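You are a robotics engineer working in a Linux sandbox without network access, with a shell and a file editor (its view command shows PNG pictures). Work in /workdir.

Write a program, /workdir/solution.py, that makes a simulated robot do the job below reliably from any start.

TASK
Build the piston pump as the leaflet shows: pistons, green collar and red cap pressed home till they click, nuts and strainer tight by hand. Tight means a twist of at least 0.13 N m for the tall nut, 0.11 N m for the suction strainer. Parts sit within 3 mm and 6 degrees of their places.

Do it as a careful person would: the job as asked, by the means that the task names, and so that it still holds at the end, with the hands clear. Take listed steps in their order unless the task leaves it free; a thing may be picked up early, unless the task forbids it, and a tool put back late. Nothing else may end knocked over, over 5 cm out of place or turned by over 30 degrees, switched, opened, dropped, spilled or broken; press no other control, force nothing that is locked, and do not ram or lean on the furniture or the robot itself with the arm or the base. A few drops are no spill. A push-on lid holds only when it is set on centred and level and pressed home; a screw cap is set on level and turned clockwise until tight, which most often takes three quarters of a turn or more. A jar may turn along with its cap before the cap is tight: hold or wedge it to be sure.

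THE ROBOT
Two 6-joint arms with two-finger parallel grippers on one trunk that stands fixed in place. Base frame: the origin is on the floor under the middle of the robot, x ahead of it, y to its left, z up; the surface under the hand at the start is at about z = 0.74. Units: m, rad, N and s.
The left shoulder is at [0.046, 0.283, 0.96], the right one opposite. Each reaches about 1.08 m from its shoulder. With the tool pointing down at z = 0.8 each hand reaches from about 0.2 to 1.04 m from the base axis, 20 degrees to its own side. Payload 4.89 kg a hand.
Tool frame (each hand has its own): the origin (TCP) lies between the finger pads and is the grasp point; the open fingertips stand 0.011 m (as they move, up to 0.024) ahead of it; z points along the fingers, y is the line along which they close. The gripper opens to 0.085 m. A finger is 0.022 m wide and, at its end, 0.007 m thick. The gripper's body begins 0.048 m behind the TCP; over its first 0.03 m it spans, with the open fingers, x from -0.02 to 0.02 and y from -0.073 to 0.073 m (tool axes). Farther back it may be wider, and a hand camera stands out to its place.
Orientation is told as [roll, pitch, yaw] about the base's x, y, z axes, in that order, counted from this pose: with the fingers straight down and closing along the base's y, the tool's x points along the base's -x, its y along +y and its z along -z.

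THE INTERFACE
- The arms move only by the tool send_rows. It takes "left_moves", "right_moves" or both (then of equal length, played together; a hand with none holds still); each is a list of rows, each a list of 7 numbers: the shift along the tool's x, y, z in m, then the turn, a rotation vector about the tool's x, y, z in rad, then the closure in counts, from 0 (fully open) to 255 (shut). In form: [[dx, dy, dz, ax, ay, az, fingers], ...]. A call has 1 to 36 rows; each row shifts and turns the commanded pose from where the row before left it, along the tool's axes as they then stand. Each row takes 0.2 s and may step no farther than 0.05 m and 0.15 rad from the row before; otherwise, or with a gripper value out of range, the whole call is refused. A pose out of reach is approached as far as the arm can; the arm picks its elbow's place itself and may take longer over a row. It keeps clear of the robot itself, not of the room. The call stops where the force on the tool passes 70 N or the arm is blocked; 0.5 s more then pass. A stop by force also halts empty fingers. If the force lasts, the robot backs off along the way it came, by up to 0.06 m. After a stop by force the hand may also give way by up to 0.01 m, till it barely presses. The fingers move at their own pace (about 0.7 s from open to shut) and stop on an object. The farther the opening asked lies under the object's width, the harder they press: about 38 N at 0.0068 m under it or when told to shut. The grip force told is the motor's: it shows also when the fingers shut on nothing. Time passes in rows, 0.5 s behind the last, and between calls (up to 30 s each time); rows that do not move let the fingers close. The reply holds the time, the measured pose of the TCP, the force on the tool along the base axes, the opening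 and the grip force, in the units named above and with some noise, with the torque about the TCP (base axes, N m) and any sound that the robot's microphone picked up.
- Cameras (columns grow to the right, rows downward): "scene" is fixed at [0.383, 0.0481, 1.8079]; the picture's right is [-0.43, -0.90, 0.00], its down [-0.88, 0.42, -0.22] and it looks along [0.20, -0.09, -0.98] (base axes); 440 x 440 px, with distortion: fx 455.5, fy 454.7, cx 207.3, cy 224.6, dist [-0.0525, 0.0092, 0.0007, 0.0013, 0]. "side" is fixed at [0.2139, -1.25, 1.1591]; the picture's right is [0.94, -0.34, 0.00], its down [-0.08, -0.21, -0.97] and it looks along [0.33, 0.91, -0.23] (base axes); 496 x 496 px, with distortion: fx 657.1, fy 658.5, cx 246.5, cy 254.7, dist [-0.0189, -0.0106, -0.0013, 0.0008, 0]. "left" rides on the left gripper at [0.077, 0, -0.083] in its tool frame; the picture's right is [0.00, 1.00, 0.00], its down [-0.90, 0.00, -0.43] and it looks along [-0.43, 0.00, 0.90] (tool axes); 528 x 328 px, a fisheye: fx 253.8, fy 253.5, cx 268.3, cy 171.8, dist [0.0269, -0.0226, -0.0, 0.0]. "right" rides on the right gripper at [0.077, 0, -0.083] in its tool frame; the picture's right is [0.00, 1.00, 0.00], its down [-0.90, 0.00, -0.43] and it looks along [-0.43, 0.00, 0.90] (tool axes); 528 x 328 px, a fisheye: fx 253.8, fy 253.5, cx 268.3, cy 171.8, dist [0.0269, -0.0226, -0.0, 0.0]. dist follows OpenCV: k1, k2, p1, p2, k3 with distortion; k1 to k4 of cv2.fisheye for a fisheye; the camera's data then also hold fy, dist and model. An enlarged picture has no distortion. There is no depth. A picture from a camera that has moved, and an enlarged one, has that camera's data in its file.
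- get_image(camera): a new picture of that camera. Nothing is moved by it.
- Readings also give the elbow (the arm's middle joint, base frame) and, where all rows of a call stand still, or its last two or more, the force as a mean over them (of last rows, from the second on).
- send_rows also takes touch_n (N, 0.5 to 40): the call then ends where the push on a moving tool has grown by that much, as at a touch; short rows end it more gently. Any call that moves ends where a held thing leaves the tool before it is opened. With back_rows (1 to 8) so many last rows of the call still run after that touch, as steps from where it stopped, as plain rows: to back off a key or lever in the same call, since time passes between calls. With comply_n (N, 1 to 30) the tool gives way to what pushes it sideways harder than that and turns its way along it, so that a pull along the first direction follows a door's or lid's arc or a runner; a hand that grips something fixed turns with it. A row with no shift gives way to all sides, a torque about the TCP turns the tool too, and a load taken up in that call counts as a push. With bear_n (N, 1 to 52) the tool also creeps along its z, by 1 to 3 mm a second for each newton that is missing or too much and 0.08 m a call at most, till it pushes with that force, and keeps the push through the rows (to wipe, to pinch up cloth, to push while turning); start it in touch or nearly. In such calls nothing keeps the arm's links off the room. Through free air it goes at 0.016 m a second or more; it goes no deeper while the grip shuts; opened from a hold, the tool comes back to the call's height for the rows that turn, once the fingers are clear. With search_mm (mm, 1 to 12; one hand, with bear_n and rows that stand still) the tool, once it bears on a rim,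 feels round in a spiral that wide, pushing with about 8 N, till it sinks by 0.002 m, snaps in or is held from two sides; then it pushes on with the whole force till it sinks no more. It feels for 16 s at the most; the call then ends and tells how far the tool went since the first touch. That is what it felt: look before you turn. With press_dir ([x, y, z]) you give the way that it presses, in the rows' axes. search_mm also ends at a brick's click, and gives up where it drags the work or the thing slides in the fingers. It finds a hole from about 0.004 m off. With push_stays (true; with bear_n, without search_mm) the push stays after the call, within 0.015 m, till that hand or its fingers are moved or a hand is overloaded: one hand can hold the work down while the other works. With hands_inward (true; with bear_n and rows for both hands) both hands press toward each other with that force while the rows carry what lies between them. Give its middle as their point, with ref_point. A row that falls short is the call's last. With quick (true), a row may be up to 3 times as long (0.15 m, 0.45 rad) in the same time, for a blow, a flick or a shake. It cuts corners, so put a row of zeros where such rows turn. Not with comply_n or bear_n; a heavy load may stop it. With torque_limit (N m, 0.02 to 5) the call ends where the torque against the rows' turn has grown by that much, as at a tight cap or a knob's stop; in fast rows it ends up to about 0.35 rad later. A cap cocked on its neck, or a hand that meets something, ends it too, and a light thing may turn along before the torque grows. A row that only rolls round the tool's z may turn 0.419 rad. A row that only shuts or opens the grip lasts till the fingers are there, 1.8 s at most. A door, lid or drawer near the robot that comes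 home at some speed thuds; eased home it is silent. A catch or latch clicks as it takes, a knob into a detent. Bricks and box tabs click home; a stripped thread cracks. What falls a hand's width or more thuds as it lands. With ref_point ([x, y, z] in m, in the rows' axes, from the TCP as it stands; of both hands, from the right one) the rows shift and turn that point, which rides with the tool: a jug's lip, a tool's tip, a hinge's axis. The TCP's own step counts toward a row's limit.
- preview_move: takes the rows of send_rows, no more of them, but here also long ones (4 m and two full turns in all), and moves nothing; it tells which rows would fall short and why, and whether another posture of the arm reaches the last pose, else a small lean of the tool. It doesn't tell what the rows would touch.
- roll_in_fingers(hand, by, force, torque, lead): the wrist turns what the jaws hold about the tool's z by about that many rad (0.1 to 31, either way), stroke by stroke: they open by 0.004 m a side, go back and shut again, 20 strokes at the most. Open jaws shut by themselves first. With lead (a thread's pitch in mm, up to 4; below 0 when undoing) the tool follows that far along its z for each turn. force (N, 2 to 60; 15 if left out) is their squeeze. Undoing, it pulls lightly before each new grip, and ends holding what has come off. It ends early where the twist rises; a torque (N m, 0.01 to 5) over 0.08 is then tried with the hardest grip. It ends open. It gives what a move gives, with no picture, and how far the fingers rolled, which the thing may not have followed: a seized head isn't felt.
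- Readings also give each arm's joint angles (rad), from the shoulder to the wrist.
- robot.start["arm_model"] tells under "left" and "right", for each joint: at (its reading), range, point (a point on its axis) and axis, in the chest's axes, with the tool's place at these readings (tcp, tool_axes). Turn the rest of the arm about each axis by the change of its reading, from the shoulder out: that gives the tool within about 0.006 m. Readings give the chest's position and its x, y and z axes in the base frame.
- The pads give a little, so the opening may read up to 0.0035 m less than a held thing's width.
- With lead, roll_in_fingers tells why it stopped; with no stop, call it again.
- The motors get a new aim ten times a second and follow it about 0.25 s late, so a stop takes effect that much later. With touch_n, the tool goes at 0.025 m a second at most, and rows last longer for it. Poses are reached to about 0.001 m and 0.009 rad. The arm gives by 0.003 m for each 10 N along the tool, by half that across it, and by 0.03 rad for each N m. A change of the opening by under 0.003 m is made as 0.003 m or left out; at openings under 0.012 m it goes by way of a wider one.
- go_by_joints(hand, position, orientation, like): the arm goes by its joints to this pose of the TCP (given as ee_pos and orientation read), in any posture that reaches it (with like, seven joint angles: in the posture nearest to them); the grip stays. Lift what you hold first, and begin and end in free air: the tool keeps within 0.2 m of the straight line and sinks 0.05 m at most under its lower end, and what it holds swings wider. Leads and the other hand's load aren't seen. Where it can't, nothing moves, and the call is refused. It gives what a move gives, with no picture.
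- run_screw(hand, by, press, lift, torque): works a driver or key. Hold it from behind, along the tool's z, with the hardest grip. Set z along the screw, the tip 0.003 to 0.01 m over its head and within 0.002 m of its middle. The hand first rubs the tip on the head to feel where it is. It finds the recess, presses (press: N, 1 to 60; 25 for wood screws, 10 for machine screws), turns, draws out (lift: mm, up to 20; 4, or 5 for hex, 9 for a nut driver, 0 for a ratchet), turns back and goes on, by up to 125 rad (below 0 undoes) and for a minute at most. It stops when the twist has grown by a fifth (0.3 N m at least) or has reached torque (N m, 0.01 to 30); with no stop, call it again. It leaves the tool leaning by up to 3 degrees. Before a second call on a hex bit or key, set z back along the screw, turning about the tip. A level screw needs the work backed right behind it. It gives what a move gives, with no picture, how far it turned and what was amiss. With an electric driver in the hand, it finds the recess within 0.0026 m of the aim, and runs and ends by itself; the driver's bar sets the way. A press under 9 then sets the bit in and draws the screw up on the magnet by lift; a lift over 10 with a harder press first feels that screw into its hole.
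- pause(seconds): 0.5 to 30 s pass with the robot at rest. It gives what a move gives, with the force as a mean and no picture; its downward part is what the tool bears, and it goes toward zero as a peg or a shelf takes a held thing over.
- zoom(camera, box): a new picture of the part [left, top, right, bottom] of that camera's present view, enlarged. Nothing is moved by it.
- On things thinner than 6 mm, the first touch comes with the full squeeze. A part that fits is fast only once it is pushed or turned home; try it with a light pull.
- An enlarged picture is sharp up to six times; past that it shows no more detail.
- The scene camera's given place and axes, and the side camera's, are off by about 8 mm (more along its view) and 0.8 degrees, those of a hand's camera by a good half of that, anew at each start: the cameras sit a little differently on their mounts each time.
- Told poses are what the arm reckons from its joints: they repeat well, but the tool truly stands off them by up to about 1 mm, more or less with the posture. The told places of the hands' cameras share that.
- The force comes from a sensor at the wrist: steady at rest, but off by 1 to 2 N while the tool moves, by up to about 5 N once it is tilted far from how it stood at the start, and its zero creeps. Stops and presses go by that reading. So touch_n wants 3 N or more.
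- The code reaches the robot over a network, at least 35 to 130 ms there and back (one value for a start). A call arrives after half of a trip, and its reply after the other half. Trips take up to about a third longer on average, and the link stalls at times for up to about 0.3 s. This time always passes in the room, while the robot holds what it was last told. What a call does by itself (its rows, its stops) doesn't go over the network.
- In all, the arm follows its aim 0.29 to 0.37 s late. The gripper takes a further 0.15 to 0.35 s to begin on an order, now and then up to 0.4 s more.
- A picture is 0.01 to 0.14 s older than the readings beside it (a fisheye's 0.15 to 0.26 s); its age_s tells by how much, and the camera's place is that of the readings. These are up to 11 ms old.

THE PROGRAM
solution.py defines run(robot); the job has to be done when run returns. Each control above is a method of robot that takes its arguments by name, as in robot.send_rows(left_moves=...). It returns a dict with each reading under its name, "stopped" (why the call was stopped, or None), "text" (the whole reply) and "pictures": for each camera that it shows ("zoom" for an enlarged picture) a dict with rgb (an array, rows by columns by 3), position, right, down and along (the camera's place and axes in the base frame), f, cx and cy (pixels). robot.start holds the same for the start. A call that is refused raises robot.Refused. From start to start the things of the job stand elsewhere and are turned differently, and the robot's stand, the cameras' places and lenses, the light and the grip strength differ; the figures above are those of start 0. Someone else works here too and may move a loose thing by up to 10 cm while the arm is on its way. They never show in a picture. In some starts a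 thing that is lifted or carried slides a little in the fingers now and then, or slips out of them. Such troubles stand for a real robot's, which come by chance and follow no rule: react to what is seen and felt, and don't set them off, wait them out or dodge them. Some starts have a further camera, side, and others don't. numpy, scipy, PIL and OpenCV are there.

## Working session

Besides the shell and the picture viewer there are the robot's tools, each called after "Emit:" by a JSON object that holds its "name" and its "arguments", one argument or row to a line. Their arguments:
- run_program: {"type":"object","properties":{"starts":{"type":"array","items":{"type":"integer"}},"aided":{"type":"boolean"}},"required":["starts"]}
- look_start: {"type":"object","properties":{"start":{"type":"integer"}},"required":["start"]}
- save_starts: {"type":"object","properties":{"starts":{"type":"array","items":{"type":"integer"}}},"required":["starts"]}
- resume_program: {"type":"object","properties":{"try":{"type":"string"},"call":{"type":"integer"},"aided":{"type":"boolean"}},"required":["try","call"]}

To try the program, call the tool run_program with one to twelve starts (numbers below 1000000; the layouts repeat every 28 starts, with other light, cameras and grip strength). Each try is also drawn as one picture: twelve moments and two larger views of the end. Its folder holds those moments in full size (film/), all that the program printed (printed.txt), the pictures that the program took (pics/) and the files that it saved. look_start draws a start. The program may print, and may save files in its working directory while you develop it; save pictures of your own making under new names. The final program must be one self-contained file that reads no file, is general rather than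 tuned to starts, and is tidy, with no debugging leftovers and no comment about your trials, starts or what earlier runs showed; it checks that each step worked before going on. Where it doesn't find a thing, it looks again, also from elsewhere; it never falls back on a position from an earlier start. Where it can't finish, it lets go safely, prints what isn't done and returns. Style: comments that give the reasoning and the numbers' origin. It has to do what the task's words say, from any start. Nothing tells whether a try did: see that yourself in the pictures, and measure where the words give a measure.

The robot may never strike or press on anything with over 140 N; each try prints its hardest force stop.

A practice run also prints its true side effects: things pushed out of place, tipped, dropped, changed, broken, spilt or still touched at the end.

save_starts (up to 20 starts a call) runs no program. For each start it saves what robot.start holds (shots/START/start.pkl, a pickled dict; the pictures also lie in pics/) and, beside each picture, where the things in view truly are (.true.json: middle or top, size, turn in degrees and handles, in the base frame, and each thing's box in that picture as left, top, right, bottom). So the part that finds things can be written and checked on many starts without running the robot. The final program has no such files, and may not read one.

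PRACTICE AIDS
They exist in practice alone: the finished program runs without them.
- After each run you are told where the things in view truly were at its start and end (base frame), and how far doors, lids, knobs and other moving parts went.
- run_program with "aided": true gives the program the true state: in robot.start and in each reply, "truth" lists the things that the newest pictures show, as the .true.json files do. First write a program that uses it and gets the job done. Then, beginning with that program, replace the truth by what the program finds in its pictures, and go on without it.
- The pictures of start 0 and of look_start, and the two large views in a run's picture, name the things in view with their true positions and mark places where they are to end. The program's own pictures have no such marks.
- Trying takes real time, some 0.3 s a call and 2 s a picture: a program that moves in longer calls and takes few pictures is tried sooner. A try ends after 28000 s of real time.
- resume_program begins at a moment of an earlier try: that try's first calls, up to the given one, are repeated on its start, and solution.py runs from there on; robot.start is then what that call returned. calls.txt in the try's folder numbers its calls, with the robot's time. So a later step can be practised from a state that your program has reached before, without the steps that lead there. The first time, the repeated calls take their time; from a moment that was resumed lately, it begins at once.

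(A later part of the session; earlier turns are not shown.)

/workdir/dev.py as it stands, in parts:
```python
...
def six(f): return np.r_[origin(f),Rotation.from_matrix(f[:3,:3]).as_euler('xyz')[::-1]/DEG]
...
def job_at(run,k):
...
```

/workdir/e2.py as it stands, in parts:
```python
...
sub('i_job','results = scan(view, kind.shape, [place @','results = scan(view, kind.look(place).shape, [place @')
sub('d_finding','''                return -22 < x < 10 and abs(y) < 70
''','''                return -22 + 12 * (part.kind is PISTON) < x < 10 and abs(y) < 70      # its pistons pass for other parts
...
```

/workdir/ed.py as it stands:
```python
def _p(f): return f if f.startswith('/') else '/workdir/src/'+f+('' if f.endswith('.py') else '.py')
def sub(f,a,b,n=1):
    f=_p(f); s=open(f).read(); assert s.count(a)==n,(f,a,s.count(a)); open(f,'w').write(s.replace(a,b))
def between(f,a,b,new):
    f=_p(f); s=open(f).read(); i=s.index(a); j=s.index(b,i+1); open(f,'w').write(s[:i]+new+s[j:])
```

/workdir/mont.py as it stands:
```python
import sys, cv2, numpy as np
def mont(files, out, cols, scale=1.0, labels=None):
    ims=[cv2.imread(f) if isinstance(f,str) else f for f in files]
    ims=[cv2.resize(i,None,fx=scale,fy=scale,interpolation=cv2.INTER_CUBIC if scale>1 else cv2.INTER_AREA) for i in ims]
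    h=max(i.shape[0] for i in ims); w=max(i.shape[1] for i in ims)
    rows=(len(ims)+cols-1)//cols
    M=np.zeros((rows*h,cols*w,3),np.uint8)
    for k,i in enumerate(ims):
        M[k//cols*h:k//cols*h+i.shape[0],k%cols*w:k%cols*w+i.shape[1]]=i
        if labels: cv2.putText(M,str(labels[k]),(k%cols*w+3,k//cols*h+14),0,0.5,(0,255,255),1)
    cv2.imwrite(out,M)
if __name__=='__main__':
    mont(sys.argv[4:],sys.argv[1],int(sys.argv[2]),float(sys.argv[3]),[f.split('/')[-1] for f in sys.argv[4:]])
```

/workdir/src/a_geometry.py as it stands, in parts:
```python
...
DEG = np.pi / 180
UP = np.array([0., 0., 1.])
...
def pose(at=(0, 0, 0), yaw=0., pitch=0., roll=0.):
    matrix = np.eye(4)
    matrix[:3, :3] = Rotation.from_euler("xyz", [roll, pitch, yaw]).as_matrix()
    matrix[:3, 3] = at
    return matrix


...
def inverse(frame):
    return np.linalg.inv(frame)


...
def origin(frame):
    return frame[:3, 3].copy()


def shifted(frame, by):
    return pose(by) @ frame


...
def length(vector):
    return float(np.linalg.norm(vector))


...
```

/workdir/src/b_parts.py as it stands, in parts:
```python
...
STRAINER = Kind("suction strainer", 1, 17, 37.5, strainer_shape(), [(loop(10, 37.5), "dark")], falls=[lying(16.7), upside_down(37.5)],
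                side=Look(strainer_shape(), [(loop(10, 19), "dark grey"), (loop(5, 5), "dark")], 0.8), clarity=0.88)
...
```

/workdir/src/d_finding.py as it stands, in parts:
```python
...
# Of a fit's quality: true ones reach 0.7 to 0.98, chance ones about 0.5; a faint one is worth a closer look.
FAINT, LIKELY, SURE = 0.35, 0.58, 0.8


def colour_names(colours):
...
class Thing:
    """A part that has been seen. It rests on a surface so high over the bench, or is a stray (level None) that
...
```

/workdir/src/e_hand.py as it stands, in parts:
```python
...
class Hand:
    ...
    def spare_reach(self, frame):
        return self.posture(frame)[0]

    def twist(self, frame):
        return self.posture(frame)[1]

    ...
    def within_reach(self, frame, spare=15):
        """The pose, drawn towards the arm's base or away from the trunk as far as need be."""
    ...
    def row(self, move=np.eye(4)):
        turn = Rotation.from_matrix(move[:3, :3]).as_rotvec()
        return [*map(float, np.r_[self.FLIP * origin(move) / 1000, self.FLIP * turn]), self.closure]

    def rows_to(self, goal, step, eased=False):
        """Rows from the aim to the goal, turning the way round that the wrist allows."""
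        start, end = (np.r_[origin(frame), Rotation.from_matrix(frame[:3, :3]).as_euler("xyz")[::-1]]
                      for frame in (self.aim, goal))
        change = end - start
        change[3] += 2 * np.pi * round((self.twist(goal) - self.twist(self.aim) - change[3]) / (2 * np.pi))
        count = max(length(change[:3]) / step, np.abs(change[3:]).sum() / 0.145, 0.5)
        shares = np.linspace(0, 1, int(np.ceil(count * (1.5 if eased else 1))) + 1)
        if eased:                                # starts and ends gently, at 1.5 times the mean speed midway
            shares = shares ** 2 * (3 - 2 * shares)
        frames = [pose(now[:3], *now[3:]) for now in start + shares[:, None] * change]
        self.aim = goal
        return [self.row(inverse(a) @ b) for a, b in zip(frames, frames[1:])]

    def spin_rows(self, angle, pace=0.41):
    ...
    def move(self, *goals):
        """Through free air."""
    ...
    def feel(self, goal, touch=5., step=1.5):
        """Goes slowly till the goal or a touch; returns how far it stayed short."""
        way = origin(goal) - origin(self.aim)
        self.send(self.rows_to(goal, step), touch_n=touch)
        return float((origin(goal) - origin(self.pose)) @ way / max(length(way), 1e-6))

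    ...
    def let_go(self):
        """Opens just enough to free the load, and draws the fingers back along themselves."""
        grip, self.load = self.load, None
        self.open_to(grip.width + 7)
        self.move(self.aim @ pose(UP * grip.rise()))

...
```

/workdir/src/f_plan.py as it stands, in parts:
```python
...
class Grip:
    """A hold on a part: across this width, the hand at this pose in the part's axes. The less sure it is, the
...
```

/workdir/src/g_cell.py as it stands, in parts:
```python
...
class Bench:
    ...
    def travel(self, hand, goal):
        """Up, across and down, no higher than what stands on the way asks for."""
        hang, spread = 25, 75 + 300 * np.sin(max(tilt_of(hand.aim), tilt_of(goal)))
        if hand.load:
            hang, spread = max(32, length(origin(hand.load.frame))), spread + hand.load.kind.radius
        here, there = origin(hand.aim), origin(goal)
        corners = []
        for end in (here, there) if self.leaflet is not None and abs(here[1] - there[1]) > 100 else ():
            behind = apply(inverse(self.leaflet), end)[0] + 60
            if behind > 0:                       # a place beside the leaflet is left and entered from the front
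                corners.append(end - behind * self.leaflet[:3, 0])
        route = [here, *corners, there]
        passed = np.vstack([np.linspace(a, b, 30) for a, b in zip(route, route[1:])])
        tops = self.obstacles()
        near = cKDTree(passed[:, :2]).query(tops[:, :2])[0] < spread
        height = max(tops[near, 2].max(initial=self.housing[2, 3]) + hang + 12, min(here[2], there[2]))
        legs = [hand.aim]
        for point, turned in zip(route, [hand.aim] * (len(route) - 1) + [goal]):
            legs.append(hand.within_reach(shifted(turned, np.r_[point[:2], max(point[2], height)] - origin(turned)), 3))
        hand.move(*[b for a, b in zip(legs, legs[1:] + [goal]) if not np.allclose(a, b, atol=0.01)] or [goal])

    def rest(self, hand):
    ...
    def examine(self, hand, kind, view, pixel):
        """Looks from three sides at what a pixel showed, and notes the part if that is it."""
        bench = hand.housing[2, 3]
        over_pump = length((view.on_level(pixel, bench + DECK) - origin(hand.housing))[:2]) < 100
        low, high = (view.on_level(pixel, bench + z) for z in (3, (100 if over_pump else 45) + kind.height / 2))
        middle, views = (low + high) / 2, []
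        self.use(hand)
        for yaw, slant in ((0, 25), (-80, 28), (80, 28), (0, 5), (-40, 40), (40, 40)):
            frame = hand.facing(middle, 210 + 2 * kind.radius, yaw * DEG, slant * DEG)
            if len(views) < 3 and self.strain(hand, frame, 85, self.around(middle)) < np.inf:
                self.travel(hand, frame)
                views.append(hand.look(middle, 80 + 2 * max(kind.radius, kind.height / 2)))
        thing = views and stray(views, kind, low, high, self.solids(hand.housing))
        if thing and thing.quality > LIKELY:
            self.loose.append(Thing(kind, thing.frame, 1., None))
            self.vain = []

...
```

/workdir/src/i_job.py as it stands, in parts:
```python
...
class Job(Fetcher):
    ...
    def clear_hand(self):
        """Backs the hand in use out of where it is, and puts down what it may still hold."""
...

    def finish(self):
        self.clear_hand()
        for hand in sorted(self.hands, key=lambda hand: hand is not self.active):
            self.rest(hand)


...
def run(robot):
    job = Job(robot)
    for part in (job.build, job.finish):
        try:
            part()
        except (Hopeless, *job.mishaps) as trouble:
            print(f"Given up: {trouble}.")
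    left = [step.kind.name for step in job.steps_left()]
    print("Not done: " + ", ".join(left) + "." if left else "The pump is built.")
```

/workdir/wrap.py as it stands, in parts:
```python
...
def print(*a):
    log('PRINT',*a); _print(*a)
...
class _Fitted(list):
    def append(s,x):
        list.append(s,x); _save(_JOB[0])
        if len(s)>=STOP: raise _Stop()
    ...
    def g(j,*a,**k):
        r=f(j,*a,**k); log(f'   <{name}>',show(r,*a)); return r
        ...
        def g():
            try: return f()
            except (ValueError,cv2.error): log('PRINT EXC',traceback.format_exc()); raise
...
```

```bash
cd /workdir && cp -r src bak/src_j && python3 - <<'E'
from ed import *
sub('e_hand','''    def rows_to(self, goal, step, eased=False):
        """Rows from the aim to the goal, turning the way round that the wrist allows."""
        start, end = (np.r_[origin(frame), Rotation.from_matrix(frame[:3, :3]).as_euler("xyz")[::-1]]
                      for frame in (self.aim, goal))
        change = end - start
        change[3] += 2 * np.pi * round((self.twist(goal) - self.twist(self.aim) - change[3]) / (2 * np.pi))
        count = max(length(change[:3]) / step, np.abs(change[3:]).sum() / 0.145, 0.5)
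        shares = np.linspace(0, 1, int(np.ceil(count * (1.5 if eased else 1))) + 1)
        if eased:                                # starts and ends gently, at 1.5 times the mean speed midway
            shares = shares ** 2 * (3 - 2 * shares)
        frames = [pose(now[:3], *now[3:]) for now in start + shares[:, None] * change]
        self.aim = goal
        return [self.row(inverse(a) @ b) for a, b in zip(frames, frames[1:])]
''','''    def path(self, first, last, step, eased=False):
        """The poses from the first to the last, a row apart, turning the way round that the wrist allows."""
        start, end = (np.r_[origin(frame), Rotation.from_matrix(frame[:3, :3]).as_euler("xyz")[::-1]]
                      for frame in (first, last))
        change = end - start
        change[3] += 2 * np.pi * round((self.twist(last) - self.twist(first) - change[3]) / (2 * np.pi))
        count = max(length(change[:3]) / step, np.abs(change[3:]).sum() / 0.145, 0.5)
        shares = np.linspace(0, 1, int(np.ceil(count * (1.5 if eased else 1))) + 1)
        if eased:                                # starts and ends gently, at 1.5 times the mean speed midway
            shares = shares ** 2 * (3 - 2 * shares)
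        return [pose(now[:3], *now[3:]) for now in start + shares[:, None] * change]

    def detour(self, first, last):
        """Poses to go by if the direct way would leave the arm's reach, as a leaning hand's may while it turns."""
        frames = self.path(first, last, 45)[1:-1]
        return [self.within_reach(frame) for frame in frames] if any(self.spare_reach(frame) < 0 for frame in frames) else []

    def rows_to(self, goal, step, eased=False):
        frames, self.aim = self.path(self.aim, goal, step, eased), goal
        return [self.row(inverse(a) @ b) for a, b in zip(frames, frames[1:])]
''')
sub('g_cell','''        hand.move(*[b for a, b in zip(legs, legs[1:] + [goal]) if not np.allclose(a, b, atol=0.01)] or [goal])
''','''        legs[-1:] = [*hand.detour(*legs[-2:]), legs[-1]]
        hand.move(*[b for a, b in zip(legs, legs[1:] + [goal]) if not np.allclose(a, b, atol=0.01)] or [goal])
''')
E
cat dev.py | head -30; grep -n "housing" runs/044_start43/log.txt | head -3 | cut -c1-200; ls runs/044_start43/*.pkl | tail -3; sed -n 1,60p wrap.py
```

```text
import glob,pickle,time,cv2,numpy as np
from mont import mont
np.set_printoptions(suppress=True,linewidth=170,precision=2)
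exec(''.join(open(f).read() for f in sorted(glob.glob('/workdir/src/[a-z]_*.py'))))
def over(view,shape,frame,others=(),scale=1,im=None,col=(0,0,255)):
    if im is None: im=cv2.resize(view.rgb.astype(np.uint8)[...,::-1],None,fx=scale,fy=scale,interpolation=cv2.INTER_CUBIC)
    P,_=shape.seen(frame,view,others)
    for u in (view.project(apply(frame,P))+.5)*scale-.5: cv2.circle(im,(int(u[0]*16),int(u[1]*16)),14,col,-1,cv2.LINE_AA,4)
    return im
def hpose(r,h):
    o=r[h+'_orientation']; return pose(np.array(r[h+'_ee_pos'])*1e3,o[2],o[1],o[0])
def mkview(i,*a): return View(i[3],hpose(i[2],i[1]),i[2][i[1]+'_grip_width']*1e3,*a)
def six(f): return np.r_[origin(f),Rotation.from_matrix(f[:3,:3]).as_euler('xyz')[::-1]/DEG]
NAMED={k.name:k for k in KINDS}
def load(run,n):
    d=pickle.load(open(f'/workdir/runs/{run}/fits/{n:04d}.pkl','rb')); v=View(d['pic'],d['hand'],d['opening'],d['mount'],d['white'],d['housing']); v.d=d; v.n=n
    try: name,v.fit=pickle.load(open(f'/workdir/runs/{run}/fits/{n:04d}.fit','rb')); v.kind=NAMED[name]
    except FileNotFoundError: v.kind=v.fit=None
    return v
def views(run):
    return [load(run,int(f[-8:-4])) for f in sorted(glob.glob(f'/workdir/runs/{run}/fits/*.pkl'))]
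import io
def job_at(run,k):
    class R:
        Refused=Exception
        start=pickle.load(open('/workdir/shots/0/start.pkl','rb'))
    j=Job(R()); steps=leaflet()
    class U(pickle.Unpickler):
        def persistent_load(s,p):
            if p[0]=='kind': return NAMED[p[1]]
84:   fit@69 pump element q 0.82 in housing [ 21.8 249.2   0.   31.1   0.   -0. ] tilt 0
89:   fit@72 pump element q 0.82 in housing [-162.9  177.4    0.    32.7    0.     0. ] tilt 0
120:   housing moved [0.02 0.   0.03]
runs/044_start43/state04.pkl
runs/044_start43/state05.pkl
runs/044_start43/state06.pkl

# ======================================================================= development wrapper
import io,os,pickle,time,traceback,base64,zlib
np.set_printoptions(suppress=True,linewidth=170,precision=2)
_LOG=open('log.txt','w'); _N=[0]; _T0=time.time()
def log(*a):
    _LOG.write(' '.join(str(x) for x in a)+'\n'); _LOG.flush()
_print=print; CAP_S=6000
def print(*a):
    log('PRINT',*a); _print(*a)
def six(f): 
    return np.r_[origin(f),Rotation.from_matrix(f[:3,:3]).as_euler('xyz')[::-1]/DEG]
NAMED={k.name:k for k in KINDS}
class _Proxy:
    def __init__(s,r): s.r=r; s.start=pickle.loads(zlib.decompress(base64.b64decode(STUB))) if STUB else r.start; s.Refused=r.Refused; s.job=None
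    def __getattr__(s,name):
        def call(**k):
            _N[0]+=1
            if time.time()-_T0>CAP_S: print('TIME CAP'); raise _Stop()
            r=getattr(s.r,name)(**k)
            side=k.get('hand') or ('left' if 'left_moves' in k else 'right' if 'right_moves' in k else None)
            a={q:(len(v) if q.endswith('moves') else np.round(v,2) if q in('press_dir','ref_point') else v) for q,v in k.items()}
            if name=='send_rows': a['c']=k[side+'_moves'][-1][6]
            line=f'{_N[0]} {name.replace("send_rows","")} '+' '.join(f'{q.replace("_moves","")}={v}' for q,v in a.items())
            if side and side+'_ee_pos' in r:
                h=[h for h in s.job.hands if h.side==side][0]; o=r[side+'_orientation']
                p=pose(np.array(r[side+'_ee_pos'])*1e3+h.offset,o[2],o[1],o[0]); H=h.housing if h.housing is not None else np.eye(4)
                line+=f" | t{r['time_s']:.0f} at{np.round(six(inverse(H)@p),1)} err{np.round(origin(p)-origin(h.aim),1)} F{np.round(r[side+'_wrist_force'],1)} Tq{np.round(r[side+'_wrist_torque'],2)} w{r[side+'_grip_width']*1e3:.1f} f{r[side+'_finger_force']}"
            txt=[l for l in r.get('text','').split('\n') if l.strip() and not l.startswith(('time_s','left_','right_','chest')) and 'joints allow' not in l]
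            if name not in('zoom',): line+=' || '+' / '.join(txt)
            extra=[q for q in r if q not in s.start and q!='truth' and 'joints allow' not in q and 'mean force' not in q]
            if extra: line+=f' EXTRA {[(q,r[q]) for q in extra]}'
            log(line); return r
        return call
os.makedirs('fits',exist_ok=True)
_view=Hand.view; _VIEWS=[]
def _v(s,box):
    v=_view(s,box); v.n=_N[0]; v.side=s.side; v.im=None
    pic=dict(rgb=v.rgb.astype(np.uint8),f=v.f,cx=v.centre[0],cy=v.centre[1],position=origin(v.told)/1e3,right=v.told[:3,0],down=v.told[:3,1],along=v.told[:3,2])
    pickle.dump(dict(pic=pic,hand=s.pose,opening=s.opening,mount=s.mount_error,white=s.white,housing=s.housing,side=s.side,fitted=len(_JOB[0].fitted)),open(f'fits/{v.n:04d}.pkl','wb'))
    cv2.imwrite(f'fits/{v.n:04d}.jpg',pic['rgb'][...,::-1])
    return v
Hand.view=_v
def _draw(view,t,others=()):
    im=view.rgb.astype(np.uint8)[...,::-1].copy(); P,_=t.kind.look(t.frame).shape.seen(t.frame,view,others)
    for u in view.project(apply(t.frame,P)): cv2.circle(im,(int(u[0]*16),int(u[1]*16)),14,(0,0,255),-1,cv2.LINE_AA,4)
    cv2.imwrite(f'fits/{view.n:04d}.jpg',im); pickle.dump((t.kind.name,t.frame),open(f'fits/{view.n:04d}.fit','wb'))
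_loc=locate
def locate(view,kind,near,level,reach,fallen=True,others=()):
    t=_loc(view,kind,near,level,reach,fallen,others)
    if view.pixel_size(near)<.45:
        log(f'   fit@{view.n} {kind.name}',*((f'q {t.quality:.2f}','in housing',np.round(six(inverse(view.housing)@t.frame),1),'tilt',round(tilt_of(t.frame)/DEG)) if t else ('NONE',)))
        if t: _draw(view,t)
    return t
_stray=stray
def stray(views,kind,low,high,others):
    t0=time.time(); t=_stray(views,kind,low,high,others)
    pickle.dump(([v.n for v in views],kind.name,low,high,[(k.name,w) if k else (None,w) for s,w in others for k in [next((k for k in KINDS if k.shape is s),None)]]),open(f'fits/{views[0].n:04d}.stray','wb'))
    log(f'   STRAY@{[v.n for v in views]} {kind.name} {time.time()-t0:.0f}s',*((f'q {t.quality:.2f}','middle',np.round(t.middle-origin(views[0].housing),1),'tilt',round(tilt_of(t.frame)/DEG)) if t else ('NONE',)))
    if t:
```

```bash
cd /workdir && cat > t51.py <<'E'
from dev import *
j=job_at('044_start43',6); h=j.hands[0]; H=h.housing; j.housing=H
def p6(v): return pose(v[:3],*(np.array(v[3:])*DEG))
h.aim=H@p6([197.9,65.4,33,-96.4,-26.7,16.7]); g=Grip(STRAINER,33.7,p6([16.92,0.1,-28.04,-150.38,58.88,25.87])); h.load=g
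goal=shifted(H@p6([146.6,86.42,0,-104.96,0,0])@g.frame,UP*20)
def mv(*goals):
    for gl in goals:
        fr=h.path(h.aim,gl,45,True); rows=h.rows_to(gl,45,True)
        print(np.round(six(inverse(H)@gl)),len(rows),'min spare',round(min(h.spare_reach(f) for f in fr),1),'max step',round(max(length(r[:3]) for r in rows),3),round(max(length(r[3:6]) for r in rows),3))
h.move=mv
a=h.aim; j.travel(h,goal); print('old'); h.aim=a; h.detour=lambda a,b:[]; j.travel(h,goal)
E
python3 t51.py; grep -n "^STRAINER\|^COLLAR\|^CAP" src/b_parts.py | cut -c1-80
```

```text
225:COLLAR = Kind("green collar", 1, 17, 8,
234:CAP = Kind("red cap", 1, 10, 15, cap_shape(), [(loop(5, 15), "red")], falls=
236:STRAINER = Kind("suction strainer", 1, 17, 37.5, strainer_shape(), [(loop(10Traceback (most recent call last):
  File "/workdir/t51.py", line 2, in <module>
    j=job_at('044_start43',6); h=j.hands[0]; H=h.housing; j.housing=H
                                 ^^^^^^^
AttributeError: 'tuple' object has no attribute 'hands'
```

```bash
cd /workdir && sed -i "s/^j=job_at('044_start43',6);/j=job_at('044_start43',6)[0];/" t51.py && python3 t51.py; tail -8 dev.py
```

```text
[198.  65. 144. -96. -27.  17.] 4 min spare 116.2 max step 0.038 0.0
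[196.  66. 144. -91. -24.  17.] 2 min spare 116.2 max step 0.001 0.054
[195.  66. 144. -85. -22.  17.] 2 min spare 120.0 max step 0.001 0.054
[193.  66. 144. -80. -20.  17.] 2 min spare 119.1 max step 0.001 0.054
[192.  66. 144. -74. -17.  18.] 2 min spare 114.8 max step 0.001 0.054
[190.  66. 144. -68. -15.  18.] 2 min spare 108.0 max step 0.001 0.054
[189.  66. 144. -63. -12.  18.] 2 min spare 99.1 max step 0.001 0.054
[187.  66. 144. -57. -10.  18.] 2 min spare 88.1 max step 0.001 0.053
[186.  66. 144. -52.  -8.  19.] 2 min spare 75.3 max step 0.001 0.053
[184.  67. 144. -46.  -5.  19.] 2 min spare 61.0 max step 0.001 0.053
[182.  67. 144. -41.  -3.  19.] 2 min spare 45.4 max step 0.001 0.053
[181.  67. 144. -35.  -1.  20.] 2 min spare 28.8 max step 0.001 0.053
[175.  70. 144. -29.   2.  20.] 2 min spare 16.6 max step 0.003 0.053
[157.  80. 144. -24.   4.  20.] 2 min spare 16.6 max step 0.011 0.053
[142.  88. 144. -18.   7.  20.] 2 min spare 16.4 max step 0.008 0.053
[124.  99. 144. -13.   9.  21.] 2 min spare 16.4 max step 0.011 0.053
[110. 107. 144.  -7.  11.  21.] 2 min spare 18.8 max step 0.008 0.053
[ 96. 116. 144.  -1.  14.  21.] 2 min spare 18.8 max step 0.008 0.053
[ 86. 121. 144.   4.  16.  21.] 2 min spare 17.0 max step 0.006 0.053
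[ 76. 127. 144.  10.  18.  22.] 2 min spare 16.4 max step 0.006 0.052
[ 66. 132. 144.  15.  21.  22.] 2 min spare 16.5 max step 0.006 0.052
[ 60. 135. 144.  21.  23.  22.] 2 min spare 17.3 max step 0.003 0.052
[ 54. 138. 144.  26.  26.  22.] 2 min spare 17.3 max step 0.003 0.052
[ 53. 138. 144.  32.  28.  23.] 2 min spare 18.0 max step 0.001 0.052
[ 51. 138. 144.  38.  30.  23.] 2 min spare 18.0 max step 0.001 0.052
[ 54. 136. 144.  43.  33.  23.] 2 min spare 19.1 max step 0.002 0.052
[ 61. 131. 144.  49.  35.  23.] 2 min spare 16.4 max step 0.004 0.052
[ 68. 126. 144.  54.  37.  24.] 2 min spare 16.0 max step 0.004 0.052
[ 75. 120. 144.  60.  40.  24.] 2 min spare 16.3 max step 0.004 0.052
[ 86. 112. 144.  66.  42.  24.] 2 min spare 18.6 max step 0.007 0.052
[101. 102. 144.  71.  45.  24.] 2 min spare 17.3 max step 0.009 0.052
[116.  91. 144.  77.  47.  25.] 2 min spare 17.3 max step 0.009 0.052
[136.  78. 144.  82.  49.  25.] 2 min spare 16.8 max step 0.012 0.051
[147.  70. 144.  88.  52.  25.] 2 min spare 16.8 max step 0.007 0.051
[145.  70. 144.  93.  54.  25.] 2 min spare 27.4 max step 0.001 0.051
[144.  70. 144.  99.  57.  26.] 2 min spare 54.4 max step 0.001 0.051
[142.  70. 144. 105.  59.  26.] 2 min spare 83.0 max step 0.001 0.051
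[142.  70.  -8. 105.  59.  26.] 6 min spare 107.1 max step 0.037 0.0
old
[198.  65. 144. -96. -27.  17.] 4 min spare 116.2 max step 0.038 0.0
[142.  70. 144. 105.  59.  26.] 54 min spare -110.2 max step 0.002 0.105
[142.  70.  -8. 105.  59.  26.] 6 min spare 107.1 max step 0.037 0.0
            if p[0]=='view': v=View(*p[1:7]); v.n=p[7]; return v
            if p[0]=='hand': return j.hands[p[1]]
            o=object.__new__(globals()[p[0]]); o.__dict__.update(p[1]); return o
    st=U(io.BytesIO(pickle.load(open(f'/workdir/runs/{run}/state{k:02d}.pkl','rb'))['blob'])).load()
    j.fitted=steps[:st['fitted']]; j.__dict__.update(st['rest'])
    for h,d in zip(j.hands,st['hands']): h.__dict__.update(d)
    if isinstance(j.slots,list): j.slots={int(round(s[1,3])) for s in j.slots}
    return j,steps
```

```bash
cd /workdir && python3 - <<'E'
from ed import *
sub('i_job','''    def finish(self):
        self.clear_hand()
        for hand in sorted''','''    def set_down(self):
        """What could not be taken to the free mat is lowered till it touches, and left there."""
        hand = self.active
        if hand.load:
            hand.feel(shifted(hand.aim, -UP * 300), step=3)
            hand.let_go()

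    def withdraw(self):
        for hand in sorted''')
sub('i_job','for part in (job.build, job.finish):','for part in (job.build, job.clear_hand, job.set_down, job.withdraw):')
sub('d_finding','''FAINT, LIKELY, SURE = 0.35, 0.58, 0.8
''','''FAINT, LIKELY, SURE = 0.35, 0.58, 0.8
PLAUSIBLE = 0.48                                 # for a fit to several views at once, which chance favours less
''')
sub('g_cell','''        if thing and thing.quality > LIKELY:
            self.loose.append(Thing(kind, thing.frame, 1., None))''','''        if thing and thing.quality > PLAUSIBLE:
            self.loose.append(Thing(kind, thing.frame, 1., None))''')
E
grep -n "finish" wrap.py x_*.py | head; cat src/a_geometry.py src/b_parts.py
```

```text
"""Builds the piston pump in the order of its leaflet.

Each hand camera is first calibrated on the pump's housing. Every part is then found by fitting a
model of its edges to enlarged pictures, picked, measured again between the fingers, put in its place
by feel, and checked there before the next one is fetched.

Lengths are in mm and angles in rad, except at the robot's interface. A pose is a 4 x 4 matrix in the
base frame. The parts' dimensions were measured from pictures taken from several sides.
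"""
from itertools import islice, product

import cv2
import numpy as np
from scipy.optimize import least_squares
from scipy.spatial import ConvexHull, cKDTree
from scipy.spatial.transform import Rotation

DEG = np.pi / 180
UP = np.array([0., 0., 1.])


# ---------------------------------------------------------------------------------------- poses

def pose(at=(0, 0, 0), yaw=0., pitch=0., roll=0.):
    matrix = np.eye(4)
    matrix[:3, :3] = Rotation.from_euler("xyz", [roll, pitch, yaw]).as_matrix()
    matrix[:3, 3] = at
    return matrix


def nudge(six):
    """The pose of a small shift (first three numbers) and turn (last three, a rotation vector)."""
    matrix = np.eye(4)
    matrix[:3, :3] = cv2.Rodrigues(np.asarray(six[3:], float))[0]
    matrix[:3, 3] = six[:3]
    return matrix


def inverse(frame):
    return np.linalg.inv(frame)


def apply(frame, points):
    return np.asarray(points, float) @ frame[:3, :3].T + frame[:3, 3]


def origin(frame):
    return frame[:3, 3].copy()


def shifted(frame, by):
    return pose(by) @ frame


def yaw_of(frame):
    return np.arctan2(frame[1, 0], frame[0, 0])


def tilt_of(frame):
    return np.arccos(np.clip(frame[2, 2], -1, 1))


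def wrap(angle, period=2 * np.pi):
    return (angle + period / 2) % period - period / 2


def polar(radius, angle, z=0.):
    return np.array([radius * np.cos(angle), radius * np.sin(angle), z])


def length(vector):
    return float(np.linalg.norm(vector))


def span(reach, step):
    """Evenly spaced values from -reach to reach, with 0 among them."""
    count = int(round(reach / step))
    return np.arange(-count, count + 1) * step


def grid(reach, step, axes=((1, 0, 0), (0, 1, 0))):
    """Shifts that fill a disc in the plane of two axes."""
    a, b = (v.ravel() for v in np.meshgrid(span(reach, step), span(reach, step)))
    return (np.c_[a, b] @ np.asarray(axes, float))[np.hypot(a, b) <= reach + step / 2]


# --------------------------------------------------------------------------------------- shapes

class Shape:
    """What a camera can see of a thing: its edges, and the solids that may hide them."""
    SKIN = 0.3                                   # solids are this much thinner than their edges
    RAY = np.geomspace(0.7, 130, 30)             # where a line of sight is tested for solids

    def __init__(self, spacing=2.):
        self.spacing = spacing
        self.points, self.tangents = np.zeros((0, 3)), np.zeros((0, 3))
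        self.walls, self.solids = [], []

    def _add(self, points, tangents):
        self.points = np.vstack([self.points, points])
        self.tangents = np.vstack([self.tangents, tangents])
        return self

    def _segment(self, a, b):
        a, b = np.asarray(a, float), np.asarray(b, float)
        count = max(2, int(length(b - a) / self.spacing))
        share = (np.arange(count)[:, None] + 0.5) / count
        return a + (b - a) * share, np.tile((b - a) / length(b - a), (count, 1))

    def line(self, a, b):
        return self._add(*self._segment(a, b))

    def circle(self, radius, z, at=(0, 0), frame=np.eye(4), flutes=0, depth=0.):
        a = np.linspace(0, 2 * np.pi, max(14, int(2 * np.pi * radius / self.spacing)), endpoint=False)
        points, ahead = (np.c_[at[0] + r * np.cos(b), at[1] + r * np.sin(b), np.full(len(a), z)]
                         for b in (a, a + 1e-4) for r in [radius * (1 - depth * np.sin(flutes * b / 2) ** 2)])
        tangents = (ahead - points) / np.linalg.norm(ahead - points, axis=1)[:, None]
        return self._add(apply(frame, points), tangents @ frame[:3, :3].T)

    def arcs(self, *circles):
        """The upper parts of circles (radius, z) round a thing that lies with its x down."""
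        for radius, z in circles:
            angles = np.pi + span(0.8, self.spacing / radius)
            self._add([polar(radius, angle, z) for angle in angles], [polar(1, angle + np.pi / 2) for angle in angles])
        return self

    def flanks(self, *stretches):
        """Outlines (radius, from z, to z) round the z axis."""
        self.walls += [(np.zeros(2), *stretch) for stretch in stretches]
        return self

    def polygon(self, corners, z, rounding=0.):
        """The sides of a polygon, without their ends where the corners are rounded."""
        corners = np.c_[corners, np.full(len(corners), z)]
        for a, b in zip(corners, np.roll(corners, -1, axis=0)):
            trim = (b - a) / length(b - a) * rounding
            self.line(a + trim, b - trim)
        return self

    def drum(self, profile, at=(0, 0), bore=0., outline=True):
        """A turned solid; the profile is a list of (radius, z), rising."""
        radii, heights = np.array(profile, float).T

        def inside(p):
            r = np.hypot(p[..., 0] - at[0], p[..., 1] - at[1])
            return ((p[..., 2] > heights[0] + self.SKIN) & (p[..., 2] < heights[-1] - self.SKIN)
                    & (r < np.interp(p[..., 2], heights, radii) - self.SKIN) & (r >= bore + self.SKIN * (bore > 0)))
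        self.solids.append(inside)
        if outline:
            self.walls += [(np.array(at, float), r0, z0 + 0.5, z1 - 0.5)
                           for (r0, z0), (r1, z1) in zip(profile, profile[1:]) if r0 == r1 and z1 - z0 > 3]
        return self

    def prism(self, corners, z0, z1):
        """A convex upright solid; the corners run anticlockwise."""
        corners = np.asarray(corners, float)
        sides = np.roll(corners, -1, axis=0) - corners
        normals = np.c_[sides[:, 1], -sides[:, 0]] / np.linalg.norm(sides, axis=1)[:, None]
        limits = (normals * corners).sum(axis=1) - self.SKIN
        self.solids.append(lambda p: (p[..., 2] > z0 + self.SKIN) & (p[..., 2] < z1 - self.SKIN)
                           & (p[..., :2] @ normals.T < limits).all(axis=-1))
        return self

    def contains(self, points):
        return sum([inside(points) for inside in self.solids], np.zeros(points.shape[:-1])) > 0

    def seen(self, frame, view, others=()):
        """The edges that the view can show when the thing stands at frame: points and tangents in the
        thing's own axes. others lists the (shape, pose) of things that may be in the way."""
        eye = apply(inverse(frame), view.eye)
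        parts = [(self.points, self.tangents)]
        for at, radius, z0, z1 in self.walls:
            dx, dy = eye[:2] - at
            if np.hypot(dx, dy) > 2 * radius:
                half = np.arccos(radius / np.hypot(dx, dy))
                for angle in np.arctan2(dy, dx) + np.array([-half, half]):
                    parts.append(self._segment(polar(radius, angle, z0) + [*at, 0], polar(radius, angle, z1) + [*at, 0]))
        points, tangents = (np.vstack(column) for column in zip(*parts))
        sight = (eye - points) / np.linalg.norm(eye - points, axis=1)[:, None]
        rays = points[:, None] + sight[:, None] * self.RAY[:, None]
        hidden = self.contains(rays).any(axis=1) | (np.abs((sight * tangents).sum(axis=1)) > 0.97)
        for shape, where in [*others, *view.fingers]:
            hidden |= shape.contains(apply(inverse(where) @ frame, rays)).any(axis=1)
        shown = ~hidden & view.holds(apply(frame, points))
        return points[shown], tangents[shown]


def rectangle(x0, x1, y0, y1):
    return [(x0, y0), (x1, y0), (x1, y1), (x0, y1)]


def hexagon(across_flats, at=(0, 0)):
    return [polar(across_flats / np.sqrt(3), k * 60 * DEG)[:2] + at for k in range(6)]


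def tip_depth(opening):
    """How far the fingertips stand ahead of the TCP: they swing on 57.5 mm links whose pivots lie
    5.7 mm outside the pads of the shut gripper; 11 mm when open, 24.5 mm at the most."""
    return np.sqrt(57.5 ** 2 - (opening / 2 - 5.7) ** 2) - 33.0


def finger_shape(opening):
    """The fingers in the hand's axes (x ahead, z up): pads, their backs, and the links above them."""
    shape, tip = Shape(), -tip_depth(opening)
    for side in (-1, 1):
        for half_width, inner, outer, z0, z1 in ((11.8, -0.4, 8.5, tip - 0.8, tip + 40), (9, 0, 15, tip + 8, tip + 45),
                                                 (21, -1.5, 45, tip + 36, 90)):
            y0, y1 = sorted([side * (opening / 2 + inner), side * (opening / 2 + outer)])
            shape.prism(rectangle(-half_width, half_width, y0, y1), z0, z1)
    return shape


# --------------------------------------------------------------- the fixtures, and the pump's plan
# The housing's axes: origin on the bench under its middle, x towards the element of the leaflet's step 4.

DECK = 34.                                       # the housing's top, over the bench
SEAT = 27.                                       # the floor of the main bearing's seat
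STUD_CIRCLE, STUD_TOP = 55., 99.
STUD_ANGLES = np.array([60, -60, 192]) * DEG     # uneven, so that the ring fits one way only
ELEMENT_ANGLES = np.array([0, 120, -120]) * DEG
DOWEL_CIRCLE, DOWEL_SPACING = 59.5, 17.


def housing_shape():
    shape = Shape(spacing=4.)
    shape.polygon(rectangle(-91, 91, -91, 91), 7.3, rounding=12).prism(rectangle(-91, 91, -91, 91), 0, 7.3)
    shape.prism(rectangle(-72, 72, -72, 72), 7, 15.2)
    for x, y in rectangle(-62, 62, -62, 62):
        shape.circle(4.1, 15.2, (x, y))
    shape.circle(70, DECK).drum([(71, 15), (71, DECK - 1), (70, DECK)], bore=21.2, outline=False)
    shape.circle(22.15, DECK).circle(11.15, SEAT - 0.7)
    for angle in STUD_ANGLES:
        at = polar(STUD_CIRCLE, angle)[:2]
        shape.drum([(4.87, DECK + 8), (4.87, STUD_TOP - 18), (5, STUD_TOP)], at).circle(4.2, STUD_TOP, at)
    for angle in ELEMENT_ANGLES:
        for side in (-1, 1):
            at = apply(pose(yaw=angle), [DOWEL_CIRCLE, side * DOWEL_SPACING / 2, 0])[:2]
            shape.drum([(2.96, DECK + 2), (2.96, DECK + 15)], at).circle(2, DECK + 16, at)
    return shape


HOUSING = housing_shape()

# The leaflet is an A3 card that leans back by 30 degrees. Its axes: origin in the middle of its foot, x to the rear.
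CARD_HALF, CARD_TOP, CARD_LEAN = 210., 257., np.tan(30 * DEG)
CARD = (Shape(8.).line((0, -CARD_HALF, 0), (0, CARD_HALF, 0))
        .line((0, -CARD_HALF, 0), (120 * CARD_LEAN, -CARD_HALF, 120)).line((0, CARD_HALF, 0), (120 * CARD_LEAN, CARD_HALF, 120)))


# ------------------------------------------------------------------------------ the loose parts
# A part's axes: origin in the middle of its foot, z up as it sits in the pump.

def loop(radius, z, count=12):
    return np.array([polar(radius, k * 2 * np.pi / count, z) for k in range(count)])


def crest(*stretches):
    """Points along the upper side of a part that lies with its x down; each stretch is (radius, from z, to z)."""
    return np.array([polar(radius, np.pi + angle, z) for radius, z0, z1 in stretches
                     for angle in span(0.3, 0.3) for z in np.linspace(z0, z1, 6)])


def lying(height, dip=0., roll=0., period=2 * np.pi):
    """The rest of a part on its side, x down: its foot's middle so high, its top lower by so many degrees."""
    return pose((0, 0, height), pitch=(90 + dip) * DEG) @ pose(yaw=roll * DEG), period


def upside_down(height, period=0.):
    return pose((0, 0, height), pitch=np.pi), period


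class Look:
    """What a part shows from above: edges, and patches, the (points, colours) that tell it from things of a
    like outline. Where flanks mirror the mat, only the share clarity of the usual edges shows."""

    def __init__(self, shape, patches, clarity=1.):
        self.shape, self.patches, self.clarity = shape, patches, clarity


class Kind:
    """A sort of part. period is the turn after which it looks the same (0 if it is round), reversible whether
    its ends are alike; paint lists its patches when it stands, side is its Look when it does not. rests lists
    the (pose, period) in which it may have been laid out, standing first if it does, and falls those it takes
    only by mishap; from the first rest it is ready to be fitted."""

    def __init__(self, name, count, radius, height, shape, paint, period=0., reversible=False, side=None,
                 stands=True, rests=(), falls=(), clarity=1.):
        self.name, self.count, self.radius, self.height = name, count, radius, height
        self.shape, self.period, self.reversible = shape, period, reversible
        self.top = Look(shape, paint, clarity)
        self.side = side or self.top
        self.rests, self.falls = [(np.eye(4), period)] * stands + list(rests), list(falls)
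        self.middle = np.array([0, 0, height / 2])
        self.colours = " ".join(colours for _, colours in self.top.patches[:1] + self.side.patches[:1])

    def look(self, frame):
        return self.side if tilt_of(frame) > 60 * DEG else self.top

    def quarter_turns(self, frame):
        """How many it takes from this attitude to the first rest."""
        tilt = min(tilt_of(frame), np.pi - tilt_of(frame)) if self.reversible else tilt_of(frame)
        return abs(tilt - tilt_of(self.rests[0][0])) / (90 * DEG)


def element_shape():
    """x points away from the pump's middle: the port is near the inner face, which has the bore."""
    shape = Shape().prism(rectangle(-15.9, 15.9, -15, 15), 0, 25.2).prism(rectangle(-15.1, 15.1, -14.2, 14.2), 0, 26)
    shape.polygon(rectangle(-15.9, 15.9, -15, 15), 25.2, rounding=2.5)
    shape.polygon(rectangle(-15.1, 15.1, -14.2, 14.2), 26, rounding=2.5)
    shape.spacing = 1.
    shape.circle(6.2, 26, PORT).circle(5.2, 0, frame=pose(BORE, pitch=90 * DEG))
    for side in (-1, 1):
        shape.circle(3.6, 26, (DOWELS_AT, side * DOWEL_SPACING / 2)).circle(3.25, 25.6, (DOWELS_AT, side * DOWEL_SPACING / 2))
    return shape


def element_side():
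    shape = element_shape()
    for side in (-1, 1):
        shape.circle(4.25, 0, (DOWELS_AT, side * DOWEL_SPACING / 2)).circle(3.25, 1, (DOWELS_AT, side * DOWEL_SPACING / 2))
    shape.spacing = 2.
    shape.polygon(rectangle(-15.9, 15.9, -15, 15), 0.8, rounding=2.5).polygon(rectangle(-15.1, 15.1, -14.2, 14.2), 0, rounding=2.5)
    for x, y in rectangle(-15.65, 15.65, -14.75, 14.75):
        shape.line((x, y, 1), (x, y, 25))
    return Look(shape, [(loop(8, 13), "grey dark")], 0.9)


def camshaft_shape():
    """x points to the cam's high side."""
    cam = (THROW, 0)
    shape = Shape(1.5).drum([(10, 0), (10, 22)], outline=False).drum([(15.5, 22), (15.5, 24)], cam).circle(15.5, 24, cam)
    shape.drum([(12.3, 24), (12.3, 36.9), (11.1, 38.1)], cam).circle(11.1, 38.1, cam).circle(12.3, 36.9, cam)
    return shape.drum([(7, 38), (7, 62.8), (5.8, 64)]).circle(5.8, 64).circle(7, 62.8)


def camshaft_side():
    shape = camshaft_shape().drum([(10, 1), (10, 22)]).circle(10, 1.2).circle(15.5, 22, (THROW, 0)).circle(7, 41.5).circle(7, 42.6)
    return Look(shape, [(loop(4, z), "grey dark") for z in (11, 31, 53)], 0.7)


def camshaft_fall(roll):
    """It rests on the shaft's end and on the flange, whose rim lies off the axis as the cam does."""
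    rim = 15.5 + THROW * np.cos(roll * DEG)
    dip = np.arctan((rim - 7) / 39)
    return lying(rim * np.cos(dip) + 24 * np.sin(dip), dip / DEG, roll)


def ring_shape():
    """x points to the brass nipple."""
    shape = Shape(4.).drum([(66, 0), (66, 12)], bore=27, outline=False).circle(65.6, 12).circle(27.2, 12)
    shape.spacing = 1.2                          # the small features alone tell how it is turned
    for angle in STUD_ANGLES:
        shape.circle(5.6, 12, polar(STUD_CIRCLE, angle))
    shape.drum([(5.9, 12), (5.9, 20), (4.7, NIPPLE[2])], NIPPLE[:2]).circle(4.7, NIPPLE[2], NIPPLE).circle(11, 12, NIPPLE)
    shape.drum([(10.5, 12), (10.5, 16.6), (6, 16.7), (6, 28), (4.8, OUTLET[2])], OUTLET[:2], outline=False)
    return shape.circle(4.8, OUTLET[2], OUTLET)


def nut_shape():
    shape = Shape(1.).prism(hexagon(16.9), 0, 10.7).drum([(8.5, 0), (8.5, 10.7), (7.65, 12)], bore=5.5, outline=False)
    return shape.polygon(hexagon(15.3), 12, 1).polygon(hexagon(16.9), 10.7, 1).circle(5.8, 12).circle(5.35, 11)


def nut_side():
    shape = nut_shape().polygon(hexagon(16.9), 1.3, 1)
    for x, y in hexagon(16.9):
        shape.line((x, y, 2), (x, y, 10))
    return Look(shape, [(apply(pose(yaw=-30 * DEG), crest((8.45, 2.5, 9.5))), "grey dark")], 0.7)


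def piston_body():
    """z runs from the head's face to the tip of the stem, of whose 8 mm only the middle 6.8 shine."""
    return Shape(0.8).drum([(7, 0), (7, 2.7), (6.3, 2.8), (6.3, 12), (3.4, 12.1), (3.4, 26)], outline=False).circle(7, 0)


def piston_shape():
    shape = piston_body().circle(3.15, 26).circle(4, 25.2).circle(5, 12)
    return shape.circle(6.4, 11.5).circle(6.5, 8.8).circle(6.5, 6.2)             # the spring's coils


def piston_side():
    shape = piston_body().arcs((7, 2.7), (6.5, 4), (6.5, 6.5), (6.5, 9), (6.5, 11.3), (4, 25.3)).flanks((3.4, 14, 24.5), (6.4, 1, 11))
    return Look(shape, [(crest((6.3, 4, 11)), "brass"), (crest((4, 16, 24)), "grey dark")], 0.65)


def tube_shape():
    shape = Shape(1.).drum([(4, 0), (5, 1), (5, 8), (7.5, 8.01), (7.5, 22), (5, 22.01), (5, 29), (4, 30)])
    for radius, z in ((4, 0), (5, 3.2), (5, 4.8), (7.5, 8)):      # end, O-ring and shoulder; both ends are alike
        shape.circle(radius, z).circle(radius, 30 - z)
    return shape


def cap_shape():
    shape = Shape(0.8).circle(6.2, 0)            # the hole alone tells that it is upside down
    shape.spacing = 1.5
    return shape.drum([(10, 0), (10, 14), (9, 15)]).circle(10, 14).circle(10, 0)


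def strainer_shape():
    """A fluted foot with the hole, the mesh, and the lid."""
    shape = Shape(0.8).circle(6.5, 0)
    shape.spacing = 2.
    shape.drum([(16.7, 0), (16.7, 12), (16.3, 12.1), (16.3, 33.8), (17, 33.9), (17, 36.8), (16.2, 37.5)])
    return shape.circle(17, 36.8).circle(17, 33.9).circle(16.3, 12).circle(16.7, 0)


def tray_shape():
    """Its three pegs stand along the side at -x."""
    shape = Shape(3.).polygon(rectangle(-75, 75, -73, 73), TRAY_TOP, rounding=3).prism(rectangle(-75, 75, -73, 73), 0, TRAY_TOP)
    for y in (-48, 0, 48):
        shape.circle(7.5, PEG_SHOULDER, (-52, y)).circle(4.2, PEG_TOP, (-52, y)).circle(5.2, TRAY_TOP, (48, y))
    return shape.circle(10.3, TRAY_TOP, (-4, 42))


def bearing_shape(radius, height, edges):
    shape = Shape().drum([(radius, 0), (radius, height - 0.7), (edges[0], height)], bore=edges[-1], outline=False)
    for edge in edges:
        shape.circle(edge, height)
    return shape


PORT, BORE, DOWELS_AT = np.array([-6.9, 0, 26]), np.array([-15.9, 0, 14]), 8.6      # on an element
THROW = 2.                                       # the cam's middle lies this far off the shaft's
NIPPLE, OUTLET = np.array([47, 0, 21.1]), np.array([-27.8, 38.1, 29.1])      # their tops, on the ring
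TRAY_TOP, PEG_SHOULDER, PEG_TOP, RACK_TOP = 16., 24., 30., 27.7
SLOTS = {y: pose((-20.2, y, 16.8), pitch=87 * DEG) for y in (-46, 0, 46)}    # in the rack; the pistons droop by 3 degrees

MAIN_BEARING = Kind("main bearing", 1, 21, 12, bearing_shape(21, 12, (20.2, 17.9, 12.3, 10)),
                    [(loop(15, 12), "dark"), (loop(19.1, 12), "grey")], reversible=True)
CAM_BEARING = Kind("cam bearing", 1, 19, 14, bearing_shape(19, 14, (18.5, 17.1, 13.8, 12.5)),
                   [(loop(15.4, 14), "orange brass")], reversible=True)      # from afar its thin seal looks paler
ELEMENT = Kind("pump element", 3, 21, 26, element_shape(), [(loop(11.5, 26)[[0, 3, 4, 8, 9]], "grey")], 2 * np.pi, side=element_side(),
               falls=[upside_down(26, 2 * np.pi), *[lying(15 if roll % 180 else 15.9, roll=roll) for roll in range(0, 360, 90)]])
CAMSHAFT = Kind("camshaft", 1, 17.5, 64, camshaft_shape(), [(loop(3, 64), "grey")], 2 * np.pi, side=camshaft_side(),
                falls=[camshaft_fall(roll) for roll in range(0, 360, 45)])
COLLAR = Kind("green collar", 1, 17, 8,
              Shape(1.1).drum([(16.5, 0), (16.5, 8)], bore=7, outline=False)
              .circle(16.5, 8, flutes=20, depth=0.03).circle(7.3, 7.2, flutes=20, depth=0.03), [(loop(12, 8), "green")], 18 * DEG, True)
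TUBE = Kind("transfer tube", 3, 7.5, 30, tube_shape(), [(loop(4, 15), "brass")], reversible=True, rests=[lying(7.5, period=np.pi)],
            side=Look(tube_shape(), [(crest(stretch), "brass") for stretch in ((7.5, 9, 21), (5, 1, 7), (5, 23, 29))], 0.65))
RING = Kind("collector ring", 1, 66, 29, ring_shape(), [(loop(32, 12), "grey")], 2 * np.pi)
NUT = Kind("tall nut", 3, 10, 12, nut_shape(), [(loop(6.8, 12), "grey")], 60 * DEG, True, nut_side(), falls=[lying(8.45, roll=30)],
           rests=[(pose((0, 0, PEG_SHOULDER - TRAY_TOP)), 60 * DEG)]
           + [(pose((0, 0, 5), pitch=35 * DEG) @ pose(yaw=turn), 2 * np.pi) for turn in (0, 30 * DEG)])
CAP = Kind("red cap", 1, 10, 15, cap_shape(), [(loop(5, 15), "red")], falls=[lying(10), upside_down(15)],
           side=Look(cap_shape().circle(10, 12.5).circle(9, 15.7), [(loop(4, 7.5), "red")], 0.8))
STRAINER = Kind("suction strainer", 1, 17, 37.5, strainer_shape(), [(loop(10, 37.5), "dark")], falls=[lying(16.7), upside_down(37.5)],
                side=Look(strainer_shape(), [(loop(10, 19), "dark grey"), (loop(5, 5), "dark")], 0.8), clarity=0.88)
PISTON = Kind("sprung piston", 3, 7, 26, piston_shape(), [(loop(5.7, 11), "brass"), (loop(1.5, 26), "grey dark")], side=piston_side(),
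              stands=False, rests=[lying(7, 1)], falls=[(np.eye(4), 0.)], clarity=0.7)
BAR = rectangle(-8, 8, -68.2, 68.2)              # the rack's x runs into its holes
RACK = Kind("piston rack", 1, 70, RACK_TOP, Shape(3.).prism(BAR, 0, RACK_TOP).polygon(BAR, RACK_TOP),
            [(np.array([(0, y, RACK_TOP) for y in span(60, 10)]), "blue")], np.pi)
TRAY = Kind("nuts' tray", 1, 75, TRAY_TOP, tray_shape(), [(loop(35, TRAY_TOP), "blue")], 2 * np.pi)
KINDS = [TRAY, RACK, MAIN_BEARING, ELEMENT, PISTON, CAMSHAFT, CAM_BEARING, COLLAR, TUBE, RING, NUT, CAP, STRAINER]
```

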